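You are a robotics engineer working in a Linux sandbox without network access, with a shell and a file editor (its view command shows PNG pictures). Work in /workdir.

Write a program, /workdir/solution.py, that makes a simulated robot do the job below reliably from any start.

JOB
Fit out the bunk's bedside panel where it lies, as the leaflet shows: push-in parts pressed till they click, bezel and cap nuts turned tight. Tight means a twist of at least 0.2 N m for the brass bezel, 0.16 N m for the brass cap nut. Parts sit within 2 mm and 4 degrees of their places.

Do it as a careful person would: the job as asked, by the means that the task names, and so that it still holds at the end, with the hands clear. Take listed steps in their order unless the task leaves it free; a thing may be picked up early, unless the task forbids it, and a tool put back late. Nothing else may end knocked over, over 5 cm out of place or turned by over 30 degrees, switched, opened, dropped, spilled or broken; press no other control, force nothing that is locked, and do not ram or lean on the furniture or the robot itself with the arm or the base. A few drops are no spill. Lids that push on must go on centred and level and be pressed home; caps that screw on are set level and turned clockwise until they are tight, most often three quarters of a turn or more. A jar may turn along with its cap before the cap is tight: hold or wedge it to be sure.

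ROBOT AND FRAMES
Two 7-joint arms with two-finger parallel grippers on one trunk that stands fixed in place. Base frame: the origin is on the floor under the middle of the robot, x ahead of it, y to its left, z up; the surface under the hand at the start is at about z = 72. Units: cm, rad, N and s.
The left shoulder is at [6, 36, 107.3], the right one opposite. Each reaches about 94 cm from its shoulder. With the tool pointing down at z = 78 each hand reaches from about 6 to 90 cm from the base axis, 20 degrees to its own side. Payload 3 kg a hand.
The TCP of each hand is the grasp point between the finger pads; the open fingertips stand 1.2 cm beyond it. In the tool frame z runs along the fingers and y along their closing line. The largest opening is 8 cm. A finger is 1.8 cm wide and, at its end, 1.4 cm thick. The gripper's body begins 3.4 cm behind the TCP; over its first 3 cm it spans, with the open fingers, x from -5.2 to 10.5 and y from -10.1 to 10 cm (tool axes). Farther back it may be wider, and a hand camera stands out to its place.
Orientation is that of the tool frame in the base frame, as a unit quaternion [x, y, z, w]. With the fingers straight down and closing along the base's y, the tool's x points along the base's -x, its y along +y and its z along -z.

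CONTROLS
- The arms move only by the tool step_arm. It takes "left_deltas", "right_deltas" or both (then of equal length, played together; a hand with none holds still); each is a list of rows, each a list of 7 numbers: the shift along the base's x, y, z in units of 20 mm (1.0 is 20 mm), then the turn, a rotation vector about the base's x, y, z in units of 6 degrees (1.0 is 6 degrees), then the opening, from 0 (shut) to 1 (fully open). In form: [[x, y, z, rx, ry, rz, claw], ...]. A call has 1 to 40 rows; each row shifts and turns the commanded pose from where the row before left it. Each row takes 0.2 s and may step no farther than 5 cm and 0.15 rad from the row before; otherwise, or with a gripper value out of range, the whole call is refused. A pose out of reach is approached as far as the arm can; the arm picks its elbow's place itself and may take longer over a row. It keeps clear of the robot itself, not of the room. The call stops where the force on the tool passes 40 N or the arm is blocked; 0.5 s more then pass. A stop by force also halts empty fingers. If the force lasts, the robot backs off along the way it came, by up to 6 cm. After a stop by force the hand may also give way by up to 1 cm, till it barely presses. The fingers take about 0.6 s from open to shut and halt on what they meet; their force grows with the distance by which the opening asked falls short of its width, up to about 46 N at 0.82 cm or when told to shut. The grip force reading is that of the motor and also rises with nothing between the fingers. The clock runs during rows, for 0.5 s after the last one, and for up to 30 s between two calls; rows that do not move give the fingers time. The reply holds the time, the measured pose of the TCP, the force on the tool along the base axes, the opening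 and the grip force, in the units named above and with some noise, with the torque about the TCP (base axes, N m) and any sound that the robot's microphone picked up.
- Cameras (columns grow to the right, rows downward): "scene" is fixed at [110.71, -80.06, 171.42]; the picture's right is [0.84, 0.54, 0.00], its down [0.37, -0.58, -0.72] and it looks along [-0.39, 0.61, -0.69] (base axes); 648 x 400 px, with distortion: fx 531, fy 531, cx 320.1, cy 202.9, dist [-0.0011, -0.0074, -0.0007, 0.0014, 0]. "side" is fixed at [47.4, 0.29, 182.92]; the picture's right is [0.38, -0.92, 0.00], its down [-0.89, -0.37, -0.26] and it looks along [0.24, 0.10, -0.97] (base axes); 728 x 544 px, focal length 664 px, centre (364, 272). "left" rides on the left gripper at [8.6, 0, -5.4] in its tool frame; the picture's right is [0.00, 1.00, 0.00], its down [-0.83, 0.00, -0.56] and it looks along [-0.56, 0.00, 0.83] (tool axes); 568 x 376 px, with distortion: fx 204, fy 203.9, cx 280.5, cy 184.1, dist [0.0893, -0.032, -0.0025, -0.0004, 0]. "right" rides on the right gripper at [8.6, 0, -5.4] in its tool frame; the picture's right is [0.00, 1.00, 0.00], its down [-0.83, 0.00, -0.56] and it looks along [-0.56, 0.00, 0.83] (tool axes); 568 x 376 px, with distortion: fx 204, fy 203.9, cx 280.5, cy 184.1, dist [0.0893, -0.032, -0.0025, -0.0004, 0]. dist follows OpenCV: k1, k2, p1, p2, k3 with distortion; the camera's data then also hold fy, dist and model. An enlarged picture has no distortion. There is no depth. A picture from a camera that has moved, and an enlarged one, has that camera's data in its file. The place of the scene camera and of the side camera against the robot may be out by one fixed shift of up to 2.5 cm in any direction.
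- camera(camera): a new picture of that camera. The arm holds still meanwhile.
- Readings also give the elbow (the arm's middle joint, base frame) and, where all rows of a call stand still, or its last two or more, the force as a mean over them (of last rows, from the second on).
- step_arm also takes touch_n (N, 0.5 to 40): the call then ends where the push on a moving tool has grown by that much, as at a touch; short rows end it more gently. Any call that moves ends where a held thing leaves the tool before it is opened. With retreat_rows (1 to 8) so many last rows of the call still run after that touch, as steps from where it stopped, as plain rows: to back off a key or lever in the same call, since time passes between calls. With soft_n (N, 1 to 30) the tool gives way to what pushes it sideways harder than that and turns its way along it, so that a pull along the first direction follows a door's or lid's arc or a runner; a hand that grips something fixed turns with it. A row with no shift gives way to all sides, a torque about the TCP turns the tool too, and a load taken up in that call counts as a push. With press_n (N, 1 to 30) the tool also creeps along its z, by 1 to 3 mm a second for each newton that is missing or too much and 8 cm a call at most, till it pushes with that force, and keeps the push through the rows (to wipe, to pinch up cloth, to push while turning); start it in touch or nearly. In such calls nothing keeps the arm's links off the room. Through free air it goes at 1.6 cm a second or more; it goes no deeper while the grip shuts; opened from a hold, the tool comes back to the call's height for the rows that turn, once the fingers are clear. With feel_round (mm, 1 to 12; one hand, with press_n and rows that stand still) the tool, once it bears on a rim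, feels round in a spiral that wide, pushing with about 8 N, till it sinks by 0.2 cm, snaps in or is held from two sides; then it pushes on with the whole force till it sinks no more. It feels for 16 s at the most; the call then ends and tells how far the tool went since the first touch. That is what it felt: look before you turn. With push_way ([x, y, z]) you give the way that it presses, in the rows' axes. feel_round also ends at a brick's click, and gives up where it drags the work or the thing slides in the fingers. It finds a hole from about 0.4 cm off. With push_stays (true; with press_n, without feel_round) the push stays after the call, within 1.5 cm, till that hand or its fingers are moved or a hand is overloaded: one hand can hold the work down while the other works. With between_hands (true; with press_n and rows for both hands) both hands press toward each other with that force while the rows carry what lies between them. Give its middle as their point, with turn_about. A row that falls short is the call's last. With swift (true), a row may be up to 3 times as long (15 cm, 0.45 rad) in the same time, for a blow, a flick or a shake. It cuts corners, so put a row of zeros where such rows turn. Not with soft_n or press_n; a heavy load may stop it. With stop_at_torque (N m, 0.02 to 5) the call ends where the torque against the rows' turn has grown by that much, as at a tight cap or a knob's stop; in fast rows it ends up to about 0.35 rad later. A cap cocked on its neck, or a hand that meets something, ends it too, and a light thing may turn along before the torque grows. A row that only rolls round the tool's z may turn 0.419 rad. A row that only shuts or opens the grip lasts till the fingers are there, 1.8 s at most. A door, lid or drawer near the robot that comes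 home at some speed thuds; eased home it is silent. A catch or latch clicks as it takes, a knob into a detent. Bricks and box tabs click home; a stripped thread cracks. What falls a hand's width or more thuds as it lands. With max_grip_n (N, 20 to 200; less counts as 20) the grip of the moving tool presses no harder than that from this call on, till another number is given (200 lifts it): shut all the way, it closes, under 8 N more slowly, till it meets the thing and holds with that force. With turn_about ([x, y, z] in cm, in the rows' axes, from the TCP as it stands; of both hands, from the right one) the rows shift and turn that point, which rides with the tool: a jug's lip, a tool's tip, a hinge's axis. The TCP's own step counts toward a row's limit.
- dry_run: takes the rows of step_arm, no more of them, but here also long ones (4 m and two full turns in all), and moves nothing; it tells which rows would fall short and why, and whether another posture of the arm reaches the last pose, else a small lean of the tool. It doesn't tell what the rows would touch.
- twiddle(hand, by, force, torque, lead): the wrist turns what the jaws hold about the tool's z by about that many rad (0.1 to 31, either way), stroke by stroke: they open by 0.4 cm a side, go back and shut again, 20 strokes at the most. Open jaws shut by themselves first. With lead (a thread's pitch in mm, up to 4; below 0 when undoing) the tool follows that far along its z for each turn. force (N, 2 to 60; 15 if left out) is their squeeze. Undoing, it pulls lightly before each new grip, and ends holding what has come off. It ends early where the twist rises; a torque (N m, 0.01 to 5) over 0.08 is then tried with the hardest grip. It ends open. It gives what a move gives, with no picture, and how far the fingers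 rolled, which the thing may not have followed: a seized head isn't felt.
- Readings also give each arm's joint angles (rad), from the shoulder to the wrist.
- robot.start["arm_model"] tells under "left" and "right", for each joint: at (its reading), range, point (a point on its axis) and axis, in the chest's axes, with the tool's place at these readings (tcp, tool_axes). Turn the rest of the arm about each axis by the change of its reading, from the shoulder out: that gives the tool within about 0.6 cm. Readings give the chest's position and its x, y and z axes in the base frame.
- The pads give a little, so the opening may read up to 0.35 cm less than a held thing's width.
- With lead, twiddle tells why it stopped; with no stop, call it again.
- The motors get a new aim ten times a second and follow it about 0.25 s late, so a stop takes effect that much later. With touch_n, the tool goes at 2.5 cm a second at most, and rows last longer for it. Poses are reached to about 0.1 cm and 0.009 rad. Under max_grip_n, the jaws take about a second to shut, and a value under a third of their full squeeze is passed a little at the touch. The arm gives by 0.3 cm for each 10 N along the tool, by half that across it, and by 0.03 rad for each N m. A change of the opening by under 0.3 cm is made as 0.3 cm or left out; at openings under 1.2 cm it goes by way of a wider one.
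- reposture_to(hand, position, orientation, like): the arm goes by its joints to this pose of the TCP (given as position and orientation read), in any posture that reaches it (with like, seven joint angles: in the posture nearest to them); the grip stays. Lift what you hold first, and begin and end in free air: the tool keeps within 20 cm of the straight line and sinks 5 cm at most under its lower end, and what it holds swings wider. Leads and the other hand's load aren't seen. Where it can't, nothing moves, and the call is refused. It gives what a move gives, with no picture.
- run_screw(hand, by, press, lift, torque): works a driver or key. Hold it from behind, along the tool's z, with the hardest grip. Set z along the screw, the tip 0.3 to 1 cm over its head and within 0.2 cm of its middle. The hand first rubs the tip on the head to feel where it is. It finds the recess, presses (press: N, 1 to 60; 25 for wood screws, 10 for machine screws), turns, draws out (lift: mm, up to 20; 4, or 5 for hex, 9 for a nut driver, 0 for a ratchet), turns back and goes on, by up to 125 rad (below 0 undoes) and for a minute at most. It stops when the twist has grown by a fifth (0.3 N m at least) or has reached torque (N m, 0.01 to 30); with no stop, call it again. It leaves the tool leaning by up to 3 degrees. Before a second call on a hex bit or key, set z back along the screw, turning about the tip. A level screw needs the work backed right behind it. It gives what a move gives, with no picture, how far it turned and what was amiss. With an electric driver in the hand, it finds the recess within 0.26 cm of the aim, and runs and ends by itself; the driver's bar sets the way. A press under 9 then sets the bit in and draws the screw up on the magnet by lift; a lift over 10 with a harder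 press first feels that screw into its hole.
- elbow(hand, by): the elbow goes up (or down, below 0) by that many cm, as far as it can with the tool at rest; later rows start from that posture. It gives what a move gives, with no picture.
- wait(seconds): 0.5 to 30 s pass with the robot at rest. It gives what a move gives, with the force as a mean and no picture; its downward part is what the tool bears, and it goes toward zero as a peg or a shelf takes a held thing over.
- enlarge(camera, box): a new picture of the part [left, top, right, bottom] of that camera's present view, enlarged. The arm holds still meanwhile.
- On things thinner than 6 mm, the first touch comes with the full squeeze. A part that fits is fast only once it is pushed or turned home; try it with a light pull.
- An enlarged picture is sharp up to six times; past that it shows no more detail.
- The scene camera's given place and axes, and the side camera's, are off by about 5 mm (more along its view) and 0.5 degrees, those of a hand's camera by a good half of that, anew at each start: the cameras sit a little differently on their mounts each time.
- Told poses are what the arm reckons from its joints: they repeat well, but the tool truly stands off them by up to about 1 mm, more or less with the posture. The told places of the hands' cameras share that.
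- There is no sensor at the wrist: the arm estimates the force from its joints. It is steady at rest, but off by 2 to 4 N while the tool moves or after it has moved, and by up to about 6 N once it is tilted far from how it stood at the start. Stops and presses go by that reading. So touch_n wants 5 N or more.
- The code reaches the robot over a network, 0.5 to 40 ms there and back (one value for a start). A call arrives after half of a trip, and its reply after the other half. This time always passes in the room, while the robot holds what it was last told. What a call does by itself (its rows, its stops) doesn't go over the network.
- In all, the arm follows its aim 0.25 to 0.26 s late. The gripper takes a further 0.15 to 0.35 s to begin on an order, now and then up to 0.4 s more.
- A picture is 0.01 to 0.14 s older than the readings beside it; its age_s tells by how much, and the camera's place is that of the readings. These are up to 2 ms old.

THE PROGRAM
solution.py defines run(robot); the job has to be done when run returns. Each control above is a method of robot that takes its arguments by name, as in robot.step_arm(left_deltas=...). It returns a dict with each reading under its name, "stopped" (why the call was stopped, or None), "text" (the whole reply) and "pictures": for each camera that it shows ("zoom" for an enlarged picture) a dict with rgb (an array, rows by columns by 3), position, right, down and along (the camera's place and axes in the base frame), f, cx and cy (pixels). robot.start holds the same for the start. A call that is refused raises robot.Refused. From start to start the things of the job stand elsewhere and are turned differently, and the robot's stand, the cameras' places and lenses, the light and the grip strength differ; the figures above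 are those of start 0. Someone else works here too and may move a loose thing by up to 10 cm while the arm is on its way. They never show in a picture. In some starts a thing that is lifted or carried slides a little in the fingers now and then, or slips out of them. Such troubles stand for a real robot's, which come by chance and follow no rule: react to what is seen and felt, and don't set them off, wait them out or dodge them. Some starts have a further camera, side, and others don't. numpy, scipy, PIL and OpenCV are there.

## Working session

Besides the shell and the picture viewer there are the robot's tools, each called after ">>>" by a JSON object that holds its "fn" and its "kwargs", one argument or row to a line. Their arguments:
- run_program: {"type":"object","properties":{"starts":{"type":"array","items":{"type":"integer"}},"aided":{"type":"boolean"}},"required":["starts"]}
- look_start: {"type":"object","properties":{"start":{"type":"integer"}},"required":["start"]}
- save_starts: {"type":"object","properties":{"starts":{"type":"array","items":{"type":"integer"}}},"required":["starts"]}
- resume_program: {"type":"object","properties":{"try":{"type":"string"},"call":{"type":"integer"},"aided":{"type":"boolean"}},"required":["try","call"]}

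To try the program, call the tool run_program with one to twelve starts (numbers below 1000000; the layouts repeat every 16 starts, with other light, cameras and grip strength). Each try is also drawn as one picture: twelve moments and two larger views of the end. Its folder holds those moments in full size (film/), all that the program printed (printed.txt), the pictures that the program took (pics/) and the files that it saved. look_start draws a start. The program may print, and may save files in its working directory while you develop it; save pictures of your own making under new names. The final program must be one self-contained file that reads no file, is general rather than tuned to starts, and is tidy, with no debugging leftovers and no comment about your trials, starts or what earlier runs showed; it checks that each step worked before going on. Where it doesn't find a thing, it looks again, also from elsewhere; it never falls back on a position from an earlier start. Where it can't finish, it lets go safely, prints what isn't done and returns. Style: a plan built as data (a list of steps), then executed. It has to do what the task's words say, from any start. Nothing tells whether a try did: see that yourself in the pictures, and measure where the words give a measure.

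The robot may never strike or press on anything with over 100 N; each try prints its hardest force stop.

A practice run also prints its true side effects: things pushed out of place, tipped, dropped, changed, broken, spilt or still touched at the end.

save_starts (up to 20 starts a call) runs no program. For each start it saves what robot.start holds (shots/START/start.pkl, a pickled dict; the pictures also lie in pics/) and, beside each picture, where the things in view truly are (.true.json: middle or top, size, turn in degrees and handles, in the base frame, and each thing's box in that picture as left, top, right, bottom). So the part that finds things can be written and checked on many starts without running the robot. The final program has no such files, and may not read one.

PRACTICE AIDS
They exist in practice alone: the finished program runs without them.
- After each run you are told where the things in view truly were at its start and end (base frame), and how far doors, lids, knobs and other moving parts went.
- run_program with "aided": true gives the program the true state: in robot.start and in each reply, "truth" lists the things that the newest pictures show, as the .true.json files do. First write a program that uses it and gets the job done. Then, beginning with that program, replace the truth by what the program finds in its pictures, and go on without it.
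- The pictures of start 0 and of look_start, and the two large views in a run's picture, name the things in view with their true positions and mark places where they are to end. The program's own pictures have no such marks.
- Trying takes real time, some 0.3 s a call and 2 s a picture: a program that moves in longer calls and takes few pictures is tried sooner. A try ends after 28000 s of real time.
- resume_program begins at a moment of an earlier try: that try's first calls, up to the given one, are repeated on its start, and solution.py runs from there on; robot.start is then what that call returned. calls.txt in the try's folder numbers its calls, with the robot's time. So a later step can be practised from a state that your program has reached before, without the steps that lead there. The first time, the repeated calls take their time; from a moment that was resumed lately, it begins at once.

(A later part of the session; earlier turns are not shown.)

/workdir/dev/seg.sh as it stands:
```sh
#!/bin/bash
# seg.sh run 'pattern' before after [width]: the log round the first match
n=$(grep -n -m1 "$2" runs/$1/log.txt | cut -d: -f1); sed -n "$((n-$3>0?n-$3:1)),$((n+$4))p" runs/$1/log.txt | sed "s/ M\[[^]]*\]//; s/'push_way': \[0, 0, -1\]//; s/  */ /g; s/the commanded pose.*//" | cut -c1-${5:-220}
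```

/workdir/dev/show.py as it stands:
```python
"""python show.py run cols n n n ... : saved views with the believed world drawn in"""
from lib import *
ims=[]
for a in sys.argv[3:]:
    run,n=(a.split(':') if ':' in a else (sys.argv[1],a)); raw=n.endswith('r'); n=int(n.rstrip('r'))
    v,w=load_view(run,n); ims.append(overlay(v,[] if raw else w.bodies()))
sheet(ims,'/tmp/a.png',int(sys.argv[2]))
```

```bash
cd /workdir; dev/seg.sh 023_start14 "#664 " 6 22 170; cd dev; python show.py 023_start14 3 178 179 180 181 182 183
```

```text
 #660 v178 r zoom4.6 
 fit ['peg'] views[178] shift[ 0.06 -0.12 0.03] turn[ 0.12 0.03 -0. ] q0.70 len1116 
 #661 1542s r step3 -> [ 80.18 -30.69 80.87] y-59.7 t-0.3 r-0.0 w3.24 F[ 0.9 -0.5 0.1] 
 #662 v179 r zoom3.5 
 fit ['peg'] views[179] shift[ 0.01 -0.01 0.04] turn[ 0.03 0.01 -0. ] q0.75 len1174 
 #663 1543s r step2 -> [ 80.21 -30.78 80.65] y-60.3 t0.1 r-0.2 w3.24 F[ 2.4 -1.6 0.9] 
 #664 1544s r step4 {'touch_n': 10} -> [ 80.19 -30.73 78.86] y-59.7 t-0.5 r0.1 w3.24 F[ 0.9 -2.3 0.4] 
 #665 1546s r step4 -> [ 80.19 -30.73 78.86] y-59.7 t-0.5 r0.1 w2.02 F[ 0.9 -2.2 0.4] 
 #666 1547s r step2 -> [ 80.14 -30.73 81.32] y-59.6 t-0.5 r0.1 w2.00 F[ 1.7 -1.2 2. ] 
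 #667 1548s r step3 -> [ 80.15 -30.73 85.35] y-59.6 t-0.4 r0.0 w2.00 F[ 0. -3.1 0.9] 
 #668 1552s r step15 -> [ 65.84 -13.52 85.42] y44.5 t0.3 r0.1 w2.00 F[ 0.5 -1.9 0.9] 
 #669 1553s r step2 -> [ 65.88 -13.55 84.06] y45.0 t-0.1 r-0.3 w2.00 F[-0.3 -2.7 1.2] 
 #670 v180 r zoom2.4 
 fit ['peg'] views[180] shift[ 0.02 -0.06 -0.03] turn[ 0.12 -0.19 0. ] q0.74 len842 
 fit ['peg'] views[180] shift[ 0.05 -0.06 -0.05] turn[ 0.13 -0.41 0. ] q0.75 len848 
 fit ['panel', 'mounting frame'] views[180] shift[0.11 0.14 0.01] turn[-0. -0. 0.16] q0.73 len3297 
 #671 1555s r step2 -> [ 65.91 -13.39 82.08] y45.5 t0.0 r0.4 w2.00 F[ 2.3 -0.3 1.9] 
 #672 v181 r zoom2.5 
 fit ['peg'] views[181] shift[ 0.01 -0.03 -0.03] turn[-0.03 0.02 -0. ] q0.76 len893 
 fit ['peg'] views[181] shift[ 0.03 -0.03 -0.04] turn[-0.04 -0.01 -0. ] q0.76 len894 
 fit ['panel', 'mounting frame'] views[181] shift[0.02 0.04 0. ] turn[ 0. 0. -0.07] q0.64 len2595 
 #673 1556s r step2 -> [ 65.92 -13.27 81.78] y44.9 t-0.4 r0.2 w2.00 F[-0.4 0.5 0.7] 
 #674 1558s r step6 {'touch_n': 8} -> [ 66.1 -13.2 80.67] y44.9 t-0.4 r0.2 w2.02 F[ 2. -0.3 2.1] stopped in row 6 (right hand): TOUCH; 
 entered [-5.94 -9.75 -0.81] tilt0.3 room True
 #675 1560s r step9 {'press_n': 20, , 'soft_n': 6} -> [ 66.27 -13.1 80.6 ] y45.0 t0.0 r0.0 w2.02 F[ 0.3 -1.1 20. ] 
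 #676 1562s r step6 {'press_n': 30, , 'soft_n': 6} -> [ 66.33 -13.11 80.55] y45.0 t0.2 r-0.1 w2.02 F[-2.5 -3.5 29.5] 
 #677 1565s r step13 {'press_n': 30, } -> [ 66.33 -13.1 80.52] y44.9 t0.3 r-0.1 w2.02 F[-3.7 -3.7 31.9] 
 #678 1567s r step7 -> [ 66.34 -13.09 80.5 ] y45.0 t0.2 r-0.1 w2.02 F[-1.7 -1.9 4.9] stopped in row 5 (right hand): the force on the tool passed its limit at 41 N (the re
 #679 1568s r step6 {'press_n': 3, , 'soft_n': 3} -> [ 66.33 -13.1 80.5 ] y45.0 t0.3 r-0.1 w2.02 F[-0.7 -1.5 3. ] 
```

View /tmp/a.png

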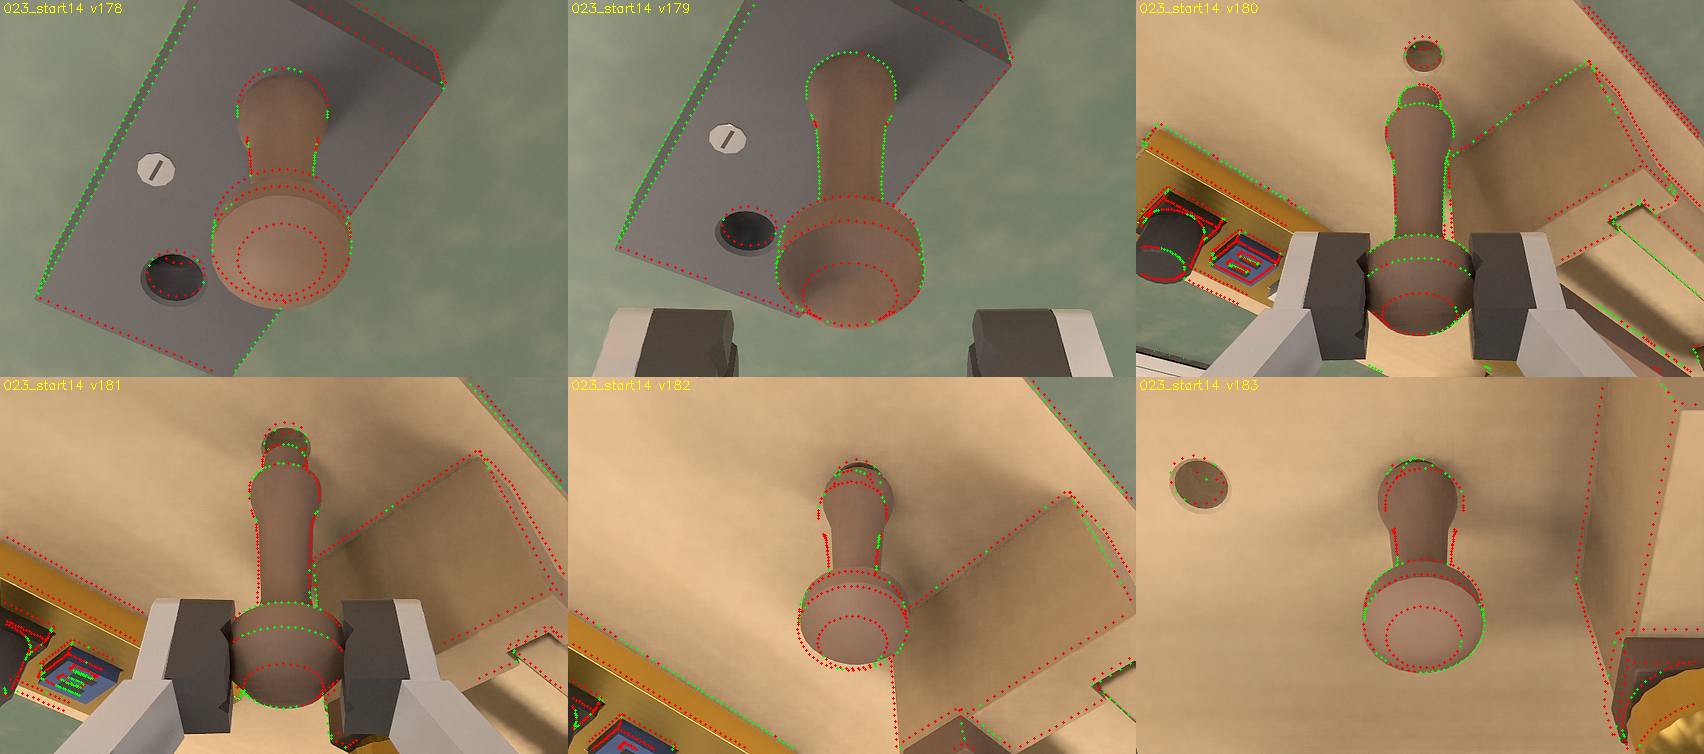

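```bash
cd /workdir; wc -l src/*.py dev/*.py; cat src/a_geom.py src/b_parts.py src/b_plan.py
```

```text
   266 src/a_geom.py
   144 src/b_parts.py
    41 src/b_plan.py
   260 src/c_vision.py
   248 src/d_world.py
   168 src/e_arm.py
   328 src/f_planner.py
   148 src/g_bench.py
   119 src/h_hands.py
   262 src/i_fitting.py
   191 dev/a_geom.py
    24 dev/d1.py
     6 dev/d2.py
    12 dev/dev_starts.py
    20 dev/dev_starts2.py
    45 dev/dimfit.py
    25 dev/e1.py
    42 dev/e2.py
    30 dev/e3.py
    18 dev/e4.py
    13 dev/g_fix.py
    11 dev/g_fix2.py
    21 dev/g_hand.py
    11 dev/g_lay.py
    21 dev/g_panel.py
    11 dev/g_panel2.py
    12 dev/g_panel3.py
     8 dev/g_panel4.py
    40 dev/g_parts.py
    28 dev/g_parts2.py
     7 dev/g_parts3.py
    17 dev/g_parts4.py
    16 dev/g_parts5.py
    95 dev/gfit.py
   102 dev/hooks.py
    44 dev/kin.py
    53 dev/lib.py
    10 dev/mont.py
     6 dev/r_all.py
     3 dev/r_survey.py
     5 dev/r_x1.py
    20 dev/r_x2.py
     7 dev/show.py
    17 dev/t_cal.py
    22 dev/t_col.py
     6 dev/t_col2.py
     9 dev/t_far.py
    31 dev/t_find.py
    16 dev/t_hue.py
    19 dev/t_insp.py
    14 dev/t_leaf.py
    43 dev/t_plan.py
    12 dev/t_post.py
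    15 dev/t_rack.py
    72 dev/xlib.py
  3234 total
import itertools
import re
from contextlib import suppress
from dataclasses import dataclass, field
from functools import cache, cached_property

import cv2
import numpy as np
from scipy.spatial.transform import Rotation

# ---------------------------------------------------------------- geometry

X, Y, Z = np.eye(3)


def unit(v):
    v = np.asarray(v, float)
    return v / np.maximum(np.linalg.norm(v, axis=-1, keepdims=True), 1e-12)


def norm(v):
    return np.linalg.norm(v, axis=-1)


def turn(axis, degrees):
    """The rotation matrix of a turn about an axis."""
    return cv2.Rodrigues(unit(axis) * np.radians(degrees))[0]


def rotvec(R):
    return Rotation.from_matrix(R).as_rotvec()


def pose(p=(0, 0, 0), R=np.eye(3)):
    T = np.eye(4)
    T[:3, :3], T[:3, 3] = R, p
    return T


def placed(x=0.0, y=0.0, z=0.0, yaw=0.0):
    return pose((x, y, z), turn(Z, yaw))


def inv(T):
    return pose(-T[:3, :3].T @ T[:3, 3], T[:3, :3].T)


def apply(T, points):
    """Points carried by one pose, or by each of a stack of poses."""
    points = np.asarray(points, float)
    shift = T[..., None, :3, 3] if points.ndim > 1 else T[..., :3, 3]
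    return points @ np.swapaxes(T[..., :3, :3], -1, -2) + shift


def shifted(T, d):
    return pose(T[:3, 3] + d, T[:3, :3])


def raised(T, dz):
    return shifted(T, dz * Z)


def motion(twist):
    """The pose made of a shift and a rotation vector, or a stack of them."""
    twist = np.asarray(twist, float)
    T = np.zeros(twist.shape[:-1] + (4, 4))
    T[..., :3, :3] = Rotation.from_rotvec(twist[..., 3:]).as_matrix()
    T[..., :3, 3], T[..., 3, 3] = twist[..., :3], 1
    return T


def angle_between(a, b):
    return np.degrees(np.arccos(np.clip((unit(a) * unit(b)).sum(-1), -1, 1)))


def heading(v):
    return np.degrees(np.arctan2(v[..., 1], v[..., 0]))


def wrapped(degrees):
    return (degrees + 180) % 360 - 180


def grid(*axes):
    return np.stack(np.meshgrid(*axes, indexing="ij"), -1).reshape(-1, len(axes)).astype(float)


def spread(low, high, step):
    """Evenly spaced values from low to high, at most a step apart."""
    return np.linspace(low, high, int(np.ceil((high - low) / step - 1e-9)) + 1)


def fractions(length, spacing, least=1):
    n = max(least, int(length / spacing + 0.437))
    return (np.arange(n) + 0.5) / n


def along(a, b, spacing):
    t = fractions(norm(b - a), spacing)[:, None]
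    return a + t * (b - a), np.tile(unit(b - a), (len(t), 1))


# ------------------------------------------------------------------ shapes

@dataclass
class Piece:
    """A box or a round piece along z, whose half sizes may taper from z0 to z1."""
    round: bool
    centre: tuple
    z0: float
    z1: float
    low: tuple
    high: tuple
    cut: bool = False
    creases: bool = True

    def half(self, z):
        t = np.clip((z - self.z0) / (self.z1 - self.z0), 0, 1)
        return [a + (b - a) * t for a, b in zip(self.low, self.high)]

    def distance(self, P):
        x, y, z = P[..., 0] - self.centre[0], P[..., 1] - self.centre[1], P[..., 2]
        a, b = self.low if self.low == self.high else self.half(z)
        side = np.hypot(x, y) - a if self.round else np.maximum(np.abs(x) - a, np.abs(y) - b)
        return np.maximum(side, np.maximum(self.z0 - z, z - self.z1))

    def span(self, origin, ray):
        """Where rays enter the piece and where they leave it."""
        x, y, z = (origin - [*self.centre, self.z0]).T
        dx, dy, dz = ray.T
        height = self.z1 - self.z0
        slopes = [(b - a) / height for a, b in zip(self.low, self.high)]
        walls = [(-dz, z), (dz, height - z)]
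        enter, leave = np.full(len(ray), -1e9), np.full(len(ray), 1e9)
        if self.round:
            r, dr = self.low[0] + slopes[0] * z, slopes[0] * dz
            a, b, c = dx * dx + dy * dy - dr * dr + 1e-14, x * dx + y * dy - r * dr, x * x + y * y - r * r
            root = np.sqrt(np.maximum(b * b - a * c, 0))
            first, second = (-b - root) / a, (-b + root) / a
            enter = np.where((a > 0) | (dr > 0), first, enter)
            leave = np.where((a > 0) | (dr < 0), second, leave)
        else:
            for p, d, half, slope in zip((x, y), (dx, dy), self.low, slopes):
                walls += [(side * d - slope * dz, half + slope * z - side * p) for side in (1, -1)]
        for rate, room in walls:
            t = room / (rate + 1e-14)
            enter = np.where(rate <= -1e-14, np.maximum(enter, t), enter)
            leave = np.where(rate > -1e-14, np.minimum(leave, t), leave)
        return enter, leave

    def corners(self, z):
        a, b = self.half(z)
        return np.array([[a, b, z], [-a, b, z], [-a, -b, z], [a, -b, z]]) + [*self.centre, 0]

    def edges(self, spacing):
        """Points on the piece's edges with their tangents."""
        if self.round:
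            for z, r in ((self.z0, self.low[0]), (self.z1, self.high[0])):
                t = 2 * np.pi * fractions(2 * np.pi * r, spacing, 12)
                c, s = np.cos(t), np.sin(t)
                yield np.c_[r * c, r * s, 0 * t + z] + [*self.centre, 0], np.c_[-s, c, 0 * t]
        else:
            low, high = self.corners(self.z0), self.corners(self.z1)
            for i in range(4):
                for a, b in ((low[i - 1], low[i]), (high[i - 1], high[i]), (low[i], high[i])):
                    yield along(a, b, spacing)

    def limbs(self, eye, spacing):
        """Points on the two lines along which a round piece turns away from the eye."""
        r0, r1 = self.low[0], self.high[0]
        e = eye - [*self.centre, self.z0]
        c = (r0 + (r1 - r0) / (self.z1 - self.z0) * e[2]) / max(np.hypot(*e[:2]), 1e-9)
        if abs(c) < 1:
            for t in np.arctan2(e[1], e[0]) + np.arccos(c) * np.array([1, -1]):
                u = np.array([np.cos(t), np.sin(t), 0])
                yield along(r0 * u + [*self.centre, self.z0], r1 * u + [*self.centre, self.z1], spacing)


def box(sx, sy, z0, z1, at=(0, 0), foot=0.0, **kind):
    """A box; its foot is smaller than its top by `foot` on every side."""
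    return Piece(False, at, z0, z1, (sx / 2 - foot, sy / 2 - foot), (sx / 2, sy / 2), **kind)


def disc(r, z0, z1, at=(0, 0), top=None, **kind):
    top = r if top is None else top
    return Piece(True, at, z0, z1, (r, r), (top, top), **kind)


def lathe(*profile, **kind):
    return [disc(r0, z0, z1, top=r1, **kind) for (z0, r0), (z1, r1) in zip(profile, profile[1:])]


class Shape:
    """A rigid thing made of pieces that are added or cut away in their order."""

    def __init__(self, *pieces, spacing=0.2):
        self.pieces, self.spacing = pieces, spacing
        self.corners = np.vstack([p.corners(z) for p in pieces if not p.cut for z in (p.z0, p.z1)])
        self.low, self.high = self.corners.min(0), self.corners.max(0)
        self.middle = (self.low + self.high) / 2
        self.radius = norm(self.high - self.low) / 2

    @cached_property
    def creases(self):
        """Points on the shape's sharp edges, with their tangents."""
        edges = [e for p in self.pieces if p.creases for e in p.edges(self.spacing)]
        P, D = (np.vstack(part) for part in zip(*edges))
        u = unit(np.cross(D, [0.31, 0.53, 0.79]))
        t = np.linspace(0, 2 * np.pi, 36, endpoint=False)[:, None, None]
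        filled = (self.distance(P + 0.02 * (np.cos(t) * u + np.sin(t) * np.cross(D, u))) < 0).mean(0)
        first = np.zeros(len(P), bool)
        first[np.unique(np.round(P, 3) + 0.0, axis=0, return_index=True)[1]] = True
        keep = first & (abs(filled - 0.5) > 0.1) & (abs(filled - 0.5) < 0.45)
        return P[keep], D[keep]

    @cached_property
    def hull(self):
        """Points on the edges of the solid pieces."""
        return np.vstack([P for p in self.pieces if not p.cut for P, _ in p.edges(0.5)])

    def distance(self, P):
        """A signed distance to the surface, below zero inside."""
        d = np.full(P.shape[:-1], 1e3)
        for piece in self.pieces:
            d = np.maximum(d, -piece.distance(P)) if piece.cut else np.minimum(d, piece.distance(P))
        return d

    def outline(self, eye):
        """Points of all creases and limbs for an eye in the shape's frame, hidden or not."""
        limbs = [e for p in self.pieces if p.round and not p.cut for e in p.limbs(eye, self.spacing)]
        limbs = [(p, d) for p, d in limbs if np.abs(self.distance(p)).max() < 0.01]
        return [np.vstack(part) for part in zip(self.creases, *limbs)]

    def cast(self, origin, ray):
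        """How far unit rays go until they meet the shape."""
        origin = np.broadcast_to(origin, ray.shape)
        to_middle = self.middle - origin
        near = (to_middle ** 2).sum(1) - np.maximum((to_middle * ray).sum(1), 0) ** 2 < self.radius ** 2
        spans = [piece.span(origin[near], ray[near]) for piece in self.pieces]
        t = np.array([span[piece.cut] for piece, span in zip(self.pieces, spans)]) + 1e-4
        solid = np.zeros(t.shape, bool)
        for piece, (enter, leave) in zip(self.pieces, spans):
            within = (t > enter) & (t < leave)
            solid = solid & ~within if piece.cut else solid | within
        depth = np.full(len(ray), np.inf)
        depth[near] = np.where(solid & (t > 0), t, np.inf).min(0)
        return depth


@dataclass(eq=False)
class Body:
    """A shape at a pose in the base frame; the pose is None while it is not known."""
    name: str
    shape: Shape
    colour: str
    pose: np.ndarray = None

    @property
    def middle(self):
        return apply(self.pose, self.shape.middle)

    def at(self, T):
        return Body(self.name, self.shape, self.colour, T)

    def cast(self, origin, ray):
        return self.shape.cast(apply(inv(self.pose), origin), ray @ self.pose[:3, :3])


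# ---------------------------------------------- the things of the job, in cm

LAMP_AT, SWITCH_AT = (5.0, 10.5), (5.5, -9.0)
MORTISES_AT = (-6.75, 15.0), (-6.75, -5.0)
PEG_HOLES_AT = (-6.2, -10.0), (-6.2, -15.0)
POCKETS = (-3.02, 1.6, 2.4), (-0.21, 2.0, 2.0), (2.9, 2.38, 2.38)
PANEL_HEIGHT = 3.15


def bore(r, z0, z1, at=(0, 0), lead=0.1):
    """A round hole with a lead-in at its top."""
    return [disc(r, z0, z1 - lead, at, cut=True), disc(r, z1 - lead, z1, at, r + lead, cut=True, creases=False)]


def pin(z0, z1, at=(0, 0)):
    return [disc(0.3, z0, z1 - 0.08, at), disc(0.3, z1 - 0.08, z1, at, 0.22)]


def insert(sx, sy, *more):
    return Shape(box(sx, sy, 0, 0.12, foot=0.12), box(sx, sy, 0.12, 2.9), *more, spacing=0.1)


def bracket(side):
    return Shape(box(1.0, 3.6, -1.4, -1.25, foot=0.12), box(1.0, 3.6, -1.25, 0), box(1.8, 6.5, 0, 5),
                 box(0.7, 1.09, 0, 5, (0.55 * side, -2), cut=True), disc(0.3, 5, 7, (0, 2)))


PANEL = Shape(box(22, 36, -1.9, 0), *bore(2.33, -1.9, 0, LAMP_AT), box(3.54, 9.34, -1.9, 0, SWITCH_AT, cut=True),
              *[box(3.65, 1.045, -1.4, 0, at, cut=True) for at in MORTISES_AT],
              *[piece for at in PEG_HOLES_AT for piece in bore(0.61, -1.4, 0, at)], spacing=0.25)
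JIG = Shape(box(25, 4.4, 0, 2.2, (0, 17.4)), box(25, 4.4, 0, 2.2, (0, -17.4)), spacing=1)
RACK = Shape(box(12, 21, 0, 1.9), spacing=0.5)
RACK_SLOTS = {"left ledge bracket": placed(-3, 5, 1.9, -90), "right ledge bracket": placed(-3, -5, 1.9, -90),
              "ledge board": placed(4.5, 0, 0.4, -90)}
BLOCK = Shape(box(5, 9, 0, 1.8), *bore(0.64, 0.4, 1.8, (0, 2.4)), *bore(0.64, 0.4, 1.8, (0, -2.4)))
LEAFLET = Shape(Piece(False, (14.1, 0), 0, 26.5, (14.1, 21.25), (0.05, 21.25)), spacing=1)


@dataclass(eq=False)
class Kind:
    """What a part looks like, how it can lie and how it can be held."""
    shape: Shape
    colour: str
    ups: list           # the directions of its own that can point up when it lies; the usual one first
    pinches: list       # (closing line, points for the TCP), with the widest opening where that is limited
    round: bool = False
    alike: list = field(default_factory=list)     # turns after which it fits just as well
    mistakes: list = field(default_factory=list)  # turns about its middle after which it only looks nearly the same

    @cached_property
    def rests(self):
        """Its poses on a surface at height 0, with its middle over the origin."""
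        rests = []
        for up in unit(self.ups):
            R = turn(np.cross(up, Z) if abs(up[2]) < 1 else X, angle_between(up, Z))
            x, y, _ = R @ self.shape.middle
            rests.append(pose((-x, -y, -(self.shape.hull @ up).min()), R))
        return rests


def turned(shape, colour, heights, ups, offsets=(0,)):
    pinches = [(Y, grid(offsets, [0], heights)), (Z, grid([0, 0.4, 0.8], [0], [shape.middle[2]]))]
    return Kind(shape, colour, ups, pinches, round=True)


def boxy(shape, colour, ups, mistakes=()):
    offsets = np.array([-0.9, -0.45, 0, 0.45, 0.9])
    heights = [1.45, 1.8, 2.3, 2.8, 3.3]
    pinches = [(Y, grid(offsets, [0], heights)), (X, grid([0], offsets, heights)),
               (Z, grid(offsets, offsets, [shape.middle[2]]))]
    return Kind(shape, colour, ups, pinches, mistakes=mistakes)


def holed(top, *pieces, depth, room):
    holes = [box(a + room, b + room, top - depth, top, (x, 0), cut=True) for x, a, b in POCKETS]
    return Shape(*pieces, *holes)


HALF_TURN = [turn(Z, 180)]
KINDS = {
    "light can": turned(
        Shape(disc(2.18, 0, 0.12, top=2.3), disc(2.3, 0.12, 2.4), disc(2.85, 2.4, 2.7), disc(2.3, 2.7, 3.8),
              disc(2.12, 2.0, 3.7, cut=True, creases=False), disc(2.12, 3.7, 3.8, cut=True)),
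        "black", [1.4, 1.9, 2.5, 3.0, 3.5, 3.8, 4.1], [Z, -Z, (1, 0, 0.24)], (0, 0.6)),
    "lamp module": turned(
        Shape(*lathe((0, 1.88), (0.12, 2.0), (2.66, 2.0), (2.78, 1.88)), disc(1.6, 2.78, 2.805), disc(0.68, 2.805, 2.83)),
        "metal", [-0.2, 0.6, 1.4, 2.0, 2.6, 3.1], [Z, -Z, X], (0, 0.6)),
    "opal lens": turned(
        Shape(disc(2.3, 0, 1.11), disc(2.3, 1.11, 1.3, top=0.8, creases=False), disc(2.12, 0, 0.8, cut=True)),
        "white", [-0.6, -0.3, 1.4, 1.55, 1.7], [Z, -Z], (0, 0.6)),
    "brass bezel": turned(
        Shape(disc(2.9, 0, 2.62), disc(2.9, 2.62, 2.97, top=2.7), disc(2.45, 0, 2.7, cut=True),
              disc(1.89, 2.7, 2.97, cut=True)),
        "brass", [0.4, 1.2, 1.8, 2.3], [Z, -Z, X], (0, 0.6)),
    "dimmer knob": turned(
        Shape(disc(1.1, 0, 1.37), disc(1.1, 1.37, 1.57, top=0.98), disc(0.3, 0, 1.0, cut=True), spacing=0.1),
        "black", [-0.2, 0.15, 0.8, 1.4, 1.7], [Z, -Z, X], (0, 0.6)),
    "brass cap nut": turned(
        Shape(disc(0.8, 0, 0.39), disc(1.25, 0.39, 1.39),
              *lathe((1.39, 1.25), (1.62, 0.95), (1.76, 0.55), (1.8, 0.15), creases=False),
              disc(0.31, 0, 1.2, cut=True), spacing=0.1),
        "brass", [0.0, 0.35, 0.9, 1.4, 1.7], [Z, -Z, X], (0, 0.6)),
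    "peg": turned(
        Shape(disc(0.48, 0, 0.12, top=0.6, creases=False), disc(0.6, 0.12, 1.4), disc(0.9, 1.4, 1.8, top=0.88),
              *lathe((1.8, 0.88), (2.4, 0.68), (3.2, 0.6), (4.2, 0.53), (5.4, 0.53), creases=False),
              *lathe((5.4, 0.53), (5.7, 1.1), (6.2, 1.1), (6.6, 0.68)), spacing=0.12),
        "brown", [4.0, 5.9, 6.3], [(1, 0, 0.05), Z, -Z], (0, 0.45, 0.7)),
    "rocker insert": boxy(
        insert(1.6, 2.4, box(1.17, 1.8, 2.9, 3.13), Piece(False, (0, 0), 2.96, 3.13, (0.585, 0), (0.585, 0.9), cut=True)),
        "white", [X, Z, -Z, Y], [turn(X, 180)]),
    "charging insert": boxy(
        insert(2.0, 2.0, *[box(0.93, 0.33, 2.87, 2.9, (0, y), cut=True) for y in (-0.4, 0.4)]),
        "blue", [X, Z, -Z, Y], [turn(X, 180), turn(Z, 90)]),
    "dimmer insert": boxy(
        insert(2.36, 2.36, *pin(2.9, 3.9)), "black", [X, Z]),
    "mounting frame": Kind(
        holed(3.4, box(9.3, 3.5, 0, 0.12, foot=0.12), box(9.3, 3.5, 0.12, 2.65),
              box(10.6, 4.4, 2.65, 3.4), depth=2.0, room=0.05),
        "orange", [Z, -Z, (0, 1, 0.17), (0, -1, 0.17)],
        [(Y, grid([-1.5, 0, 1.5], [0], [0.4, 1.5, 2.4, 3.2, 4.05, 4.3])),
         (Z, grid([-1.6, 1.3], [-1.5, 0, 1.5], [1.7])), (X, grid([4.7], [-0.35, 0, 0.35], [3.9, 4.2]), 0.7)]),
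    "switch cover": Kind(
        holed(1.17, box(11.6, 5.2, 0, 1.17), box(10.75, 4.55, 0, 0.89, cut=True), depth=0.28, room=0.17),
        "brass", [Z, -Z],
        [(Y, grid([-1.5, 0, 1.5], [0], [-0.6, -0.3, 1.4, 1.55, 1.7])),
         (X, grid([5.0], [-0.35, 0, 0.35], [1.4, 1.7]), 0.7)]),
    "left ledge bracket": Kind(
        bracket(1), "wood", [X, -X, Y, -Y],
        [(X, grid([0], [-0.4, 0.4], [2.5, 3.8, 4.5])), (Y, grid([-0.6, 0, 0.6], [0], [2.5, 3.8, 4.5]))]),
    "right ledge bracket": Kind(
        bracket(-1), "wood", [X, -X, Y, -Y],
        [(X, grid([0], [-0.4, 0.4], [2.5, 3.8, 4.5])), (Y, grid([-0.6, 0, 0.6], [0], [2.5, 3.8, 4.5]))]),
    "ledge board": Kind(
        Shape(box(19.3, 1.0, 0, 5.0), spacing=0.25), "wood", [Z, Y, -Y],
        [(Y, grid([-2.5, 0, 2.5], [0], [2.5, 3.5, 4.3])), (Z, grid([-2.5, 0, 2.5], [-0.9, 0, 0.9], [2.5]))],
        alike=HALF_TURN),
    "book bar": Kind(
        Shape(box(22.4, 1.8, 0, 1.0), *bore(0.34, 0, 1, (10, 0)), *bore(0.34, 0, 1, (-10, 0))),
        "brown", [Z, Y],
        [(Y, grid([-5, -3, 0, 3, 5], [0], [-0.4, 0.5, 1.4, 1.6])), (Z, grid([-3, 0, 3], [-0.7, 0, 0.7], [0.5]))],
        alike=HALF_TURN),
}


# ----------------------------------------------------------------- the plan

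@dataclass
class Step:
    """One part to fit. Poses and points are in the panel's frame, whose origin is the middle of its top."""
    part: str
    seat: np.ndarray    # the part's pose when it is home
    travel: float       # how far it goes from first entering until it is home
    how: str = "click"  # "click", "lay" or "screw"
    hold: float = 0.0   # how far it has to be in before it may be let go
    press: tuple = None  # its height where fingertips can press it home, and their opening for that
    torque: float = 0.0
    pitch: float = 0.0  # mm


def seat(at, z, dx=0.0, dy=0.0):
    return placed(at[0] + dx, at[1] + dy, z, -90)


PLAN = [
    Step("mounting frame", seat(SWITCH_AT, -2.65), 2.65, hold=1.2, press=(3.4, 2.4)),
    Step("light can", seat(LAMP_AT, -2.4), 2.4, hold=1.2, press=(3.8, 3.0)),
    Step("rocker insert", seat(SWITCH_AT, -1.25, dy=3.02), 2.0, hold=1.0, press=(2.9, 0)),
    Step("charging insert", seat(SWITCH_AT, -1.25, dy=0.21), 2.0, hold=1.0, press=(2.9, 0)),
    Step("dimmer insert", seat(SWITCH_AT, -1.25, dy=-2.9), 2.0, hold=1.0, press=(2.9, 1.25)),
    Step("lamp module", seat(LAMP_AT, -0.4), 1.8, hold=1.0, press=(2.8, 0)),
    Step("switch cover", seat(SWITCH_AT, 0.0), 0.9, hold=0.5, press=(1.17, 2.9)),
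    Step("opal lens", seat(LAMP_AT, 1.6), 0.8, "lay", hold=0.4, press=(1.3, 0)),
    Step("dimmer knob", seat(SWITCH_AT, 1.7, dy=-2.9), 0.95, hold=0.5, press=(1.57, 0)),
    Step("brass bezel", seat(LAMP_AT, 0.3), 2.4, "screw", hold=2.1, torque=0.2, pitch=2.0),
    Step("left ledge bracket", seat(MORTISES_AT[0], 0.0), 1.4, hold=0.9, press=(5, 0)),
    Step("right ledge bracket", seat(MORTISES_AT[1], 0.0), 1.4, hold=0.9, press=(5, 0)),
    Step("ledge board", seat((-8.75, 5.0), 0.0), 5.0, "lay", hold=3.0, press=(5, 0)),
    Step("book bar", seat((-4.75, 5.0), 5.0), 2.0, "lay", hold=1.2, press=(1.0, 0)),
    Step("brass cap nut", seat(MORTISES_AT[0], 6.0, dx=2.0), 1.0, "screw", hold=0.27, torque=0.16, pitch=1.0),
    Step("brass cap nut", seat(MORTISES_AT[1], 6.0, dx=2.0), 1.0, "screw", hold=0.27, torque=0.16, pitch=1.0),
    Step("peg", seat(PEG_HOLES_AT[0], -1.4), 1.4, hold=0.8, press=(6.6, 0)),
    Step("peg", seat(PEG_HOLES_AT[1], -1.4), 1.4, hold=0.8, press=(6.6, 0)),
]
```

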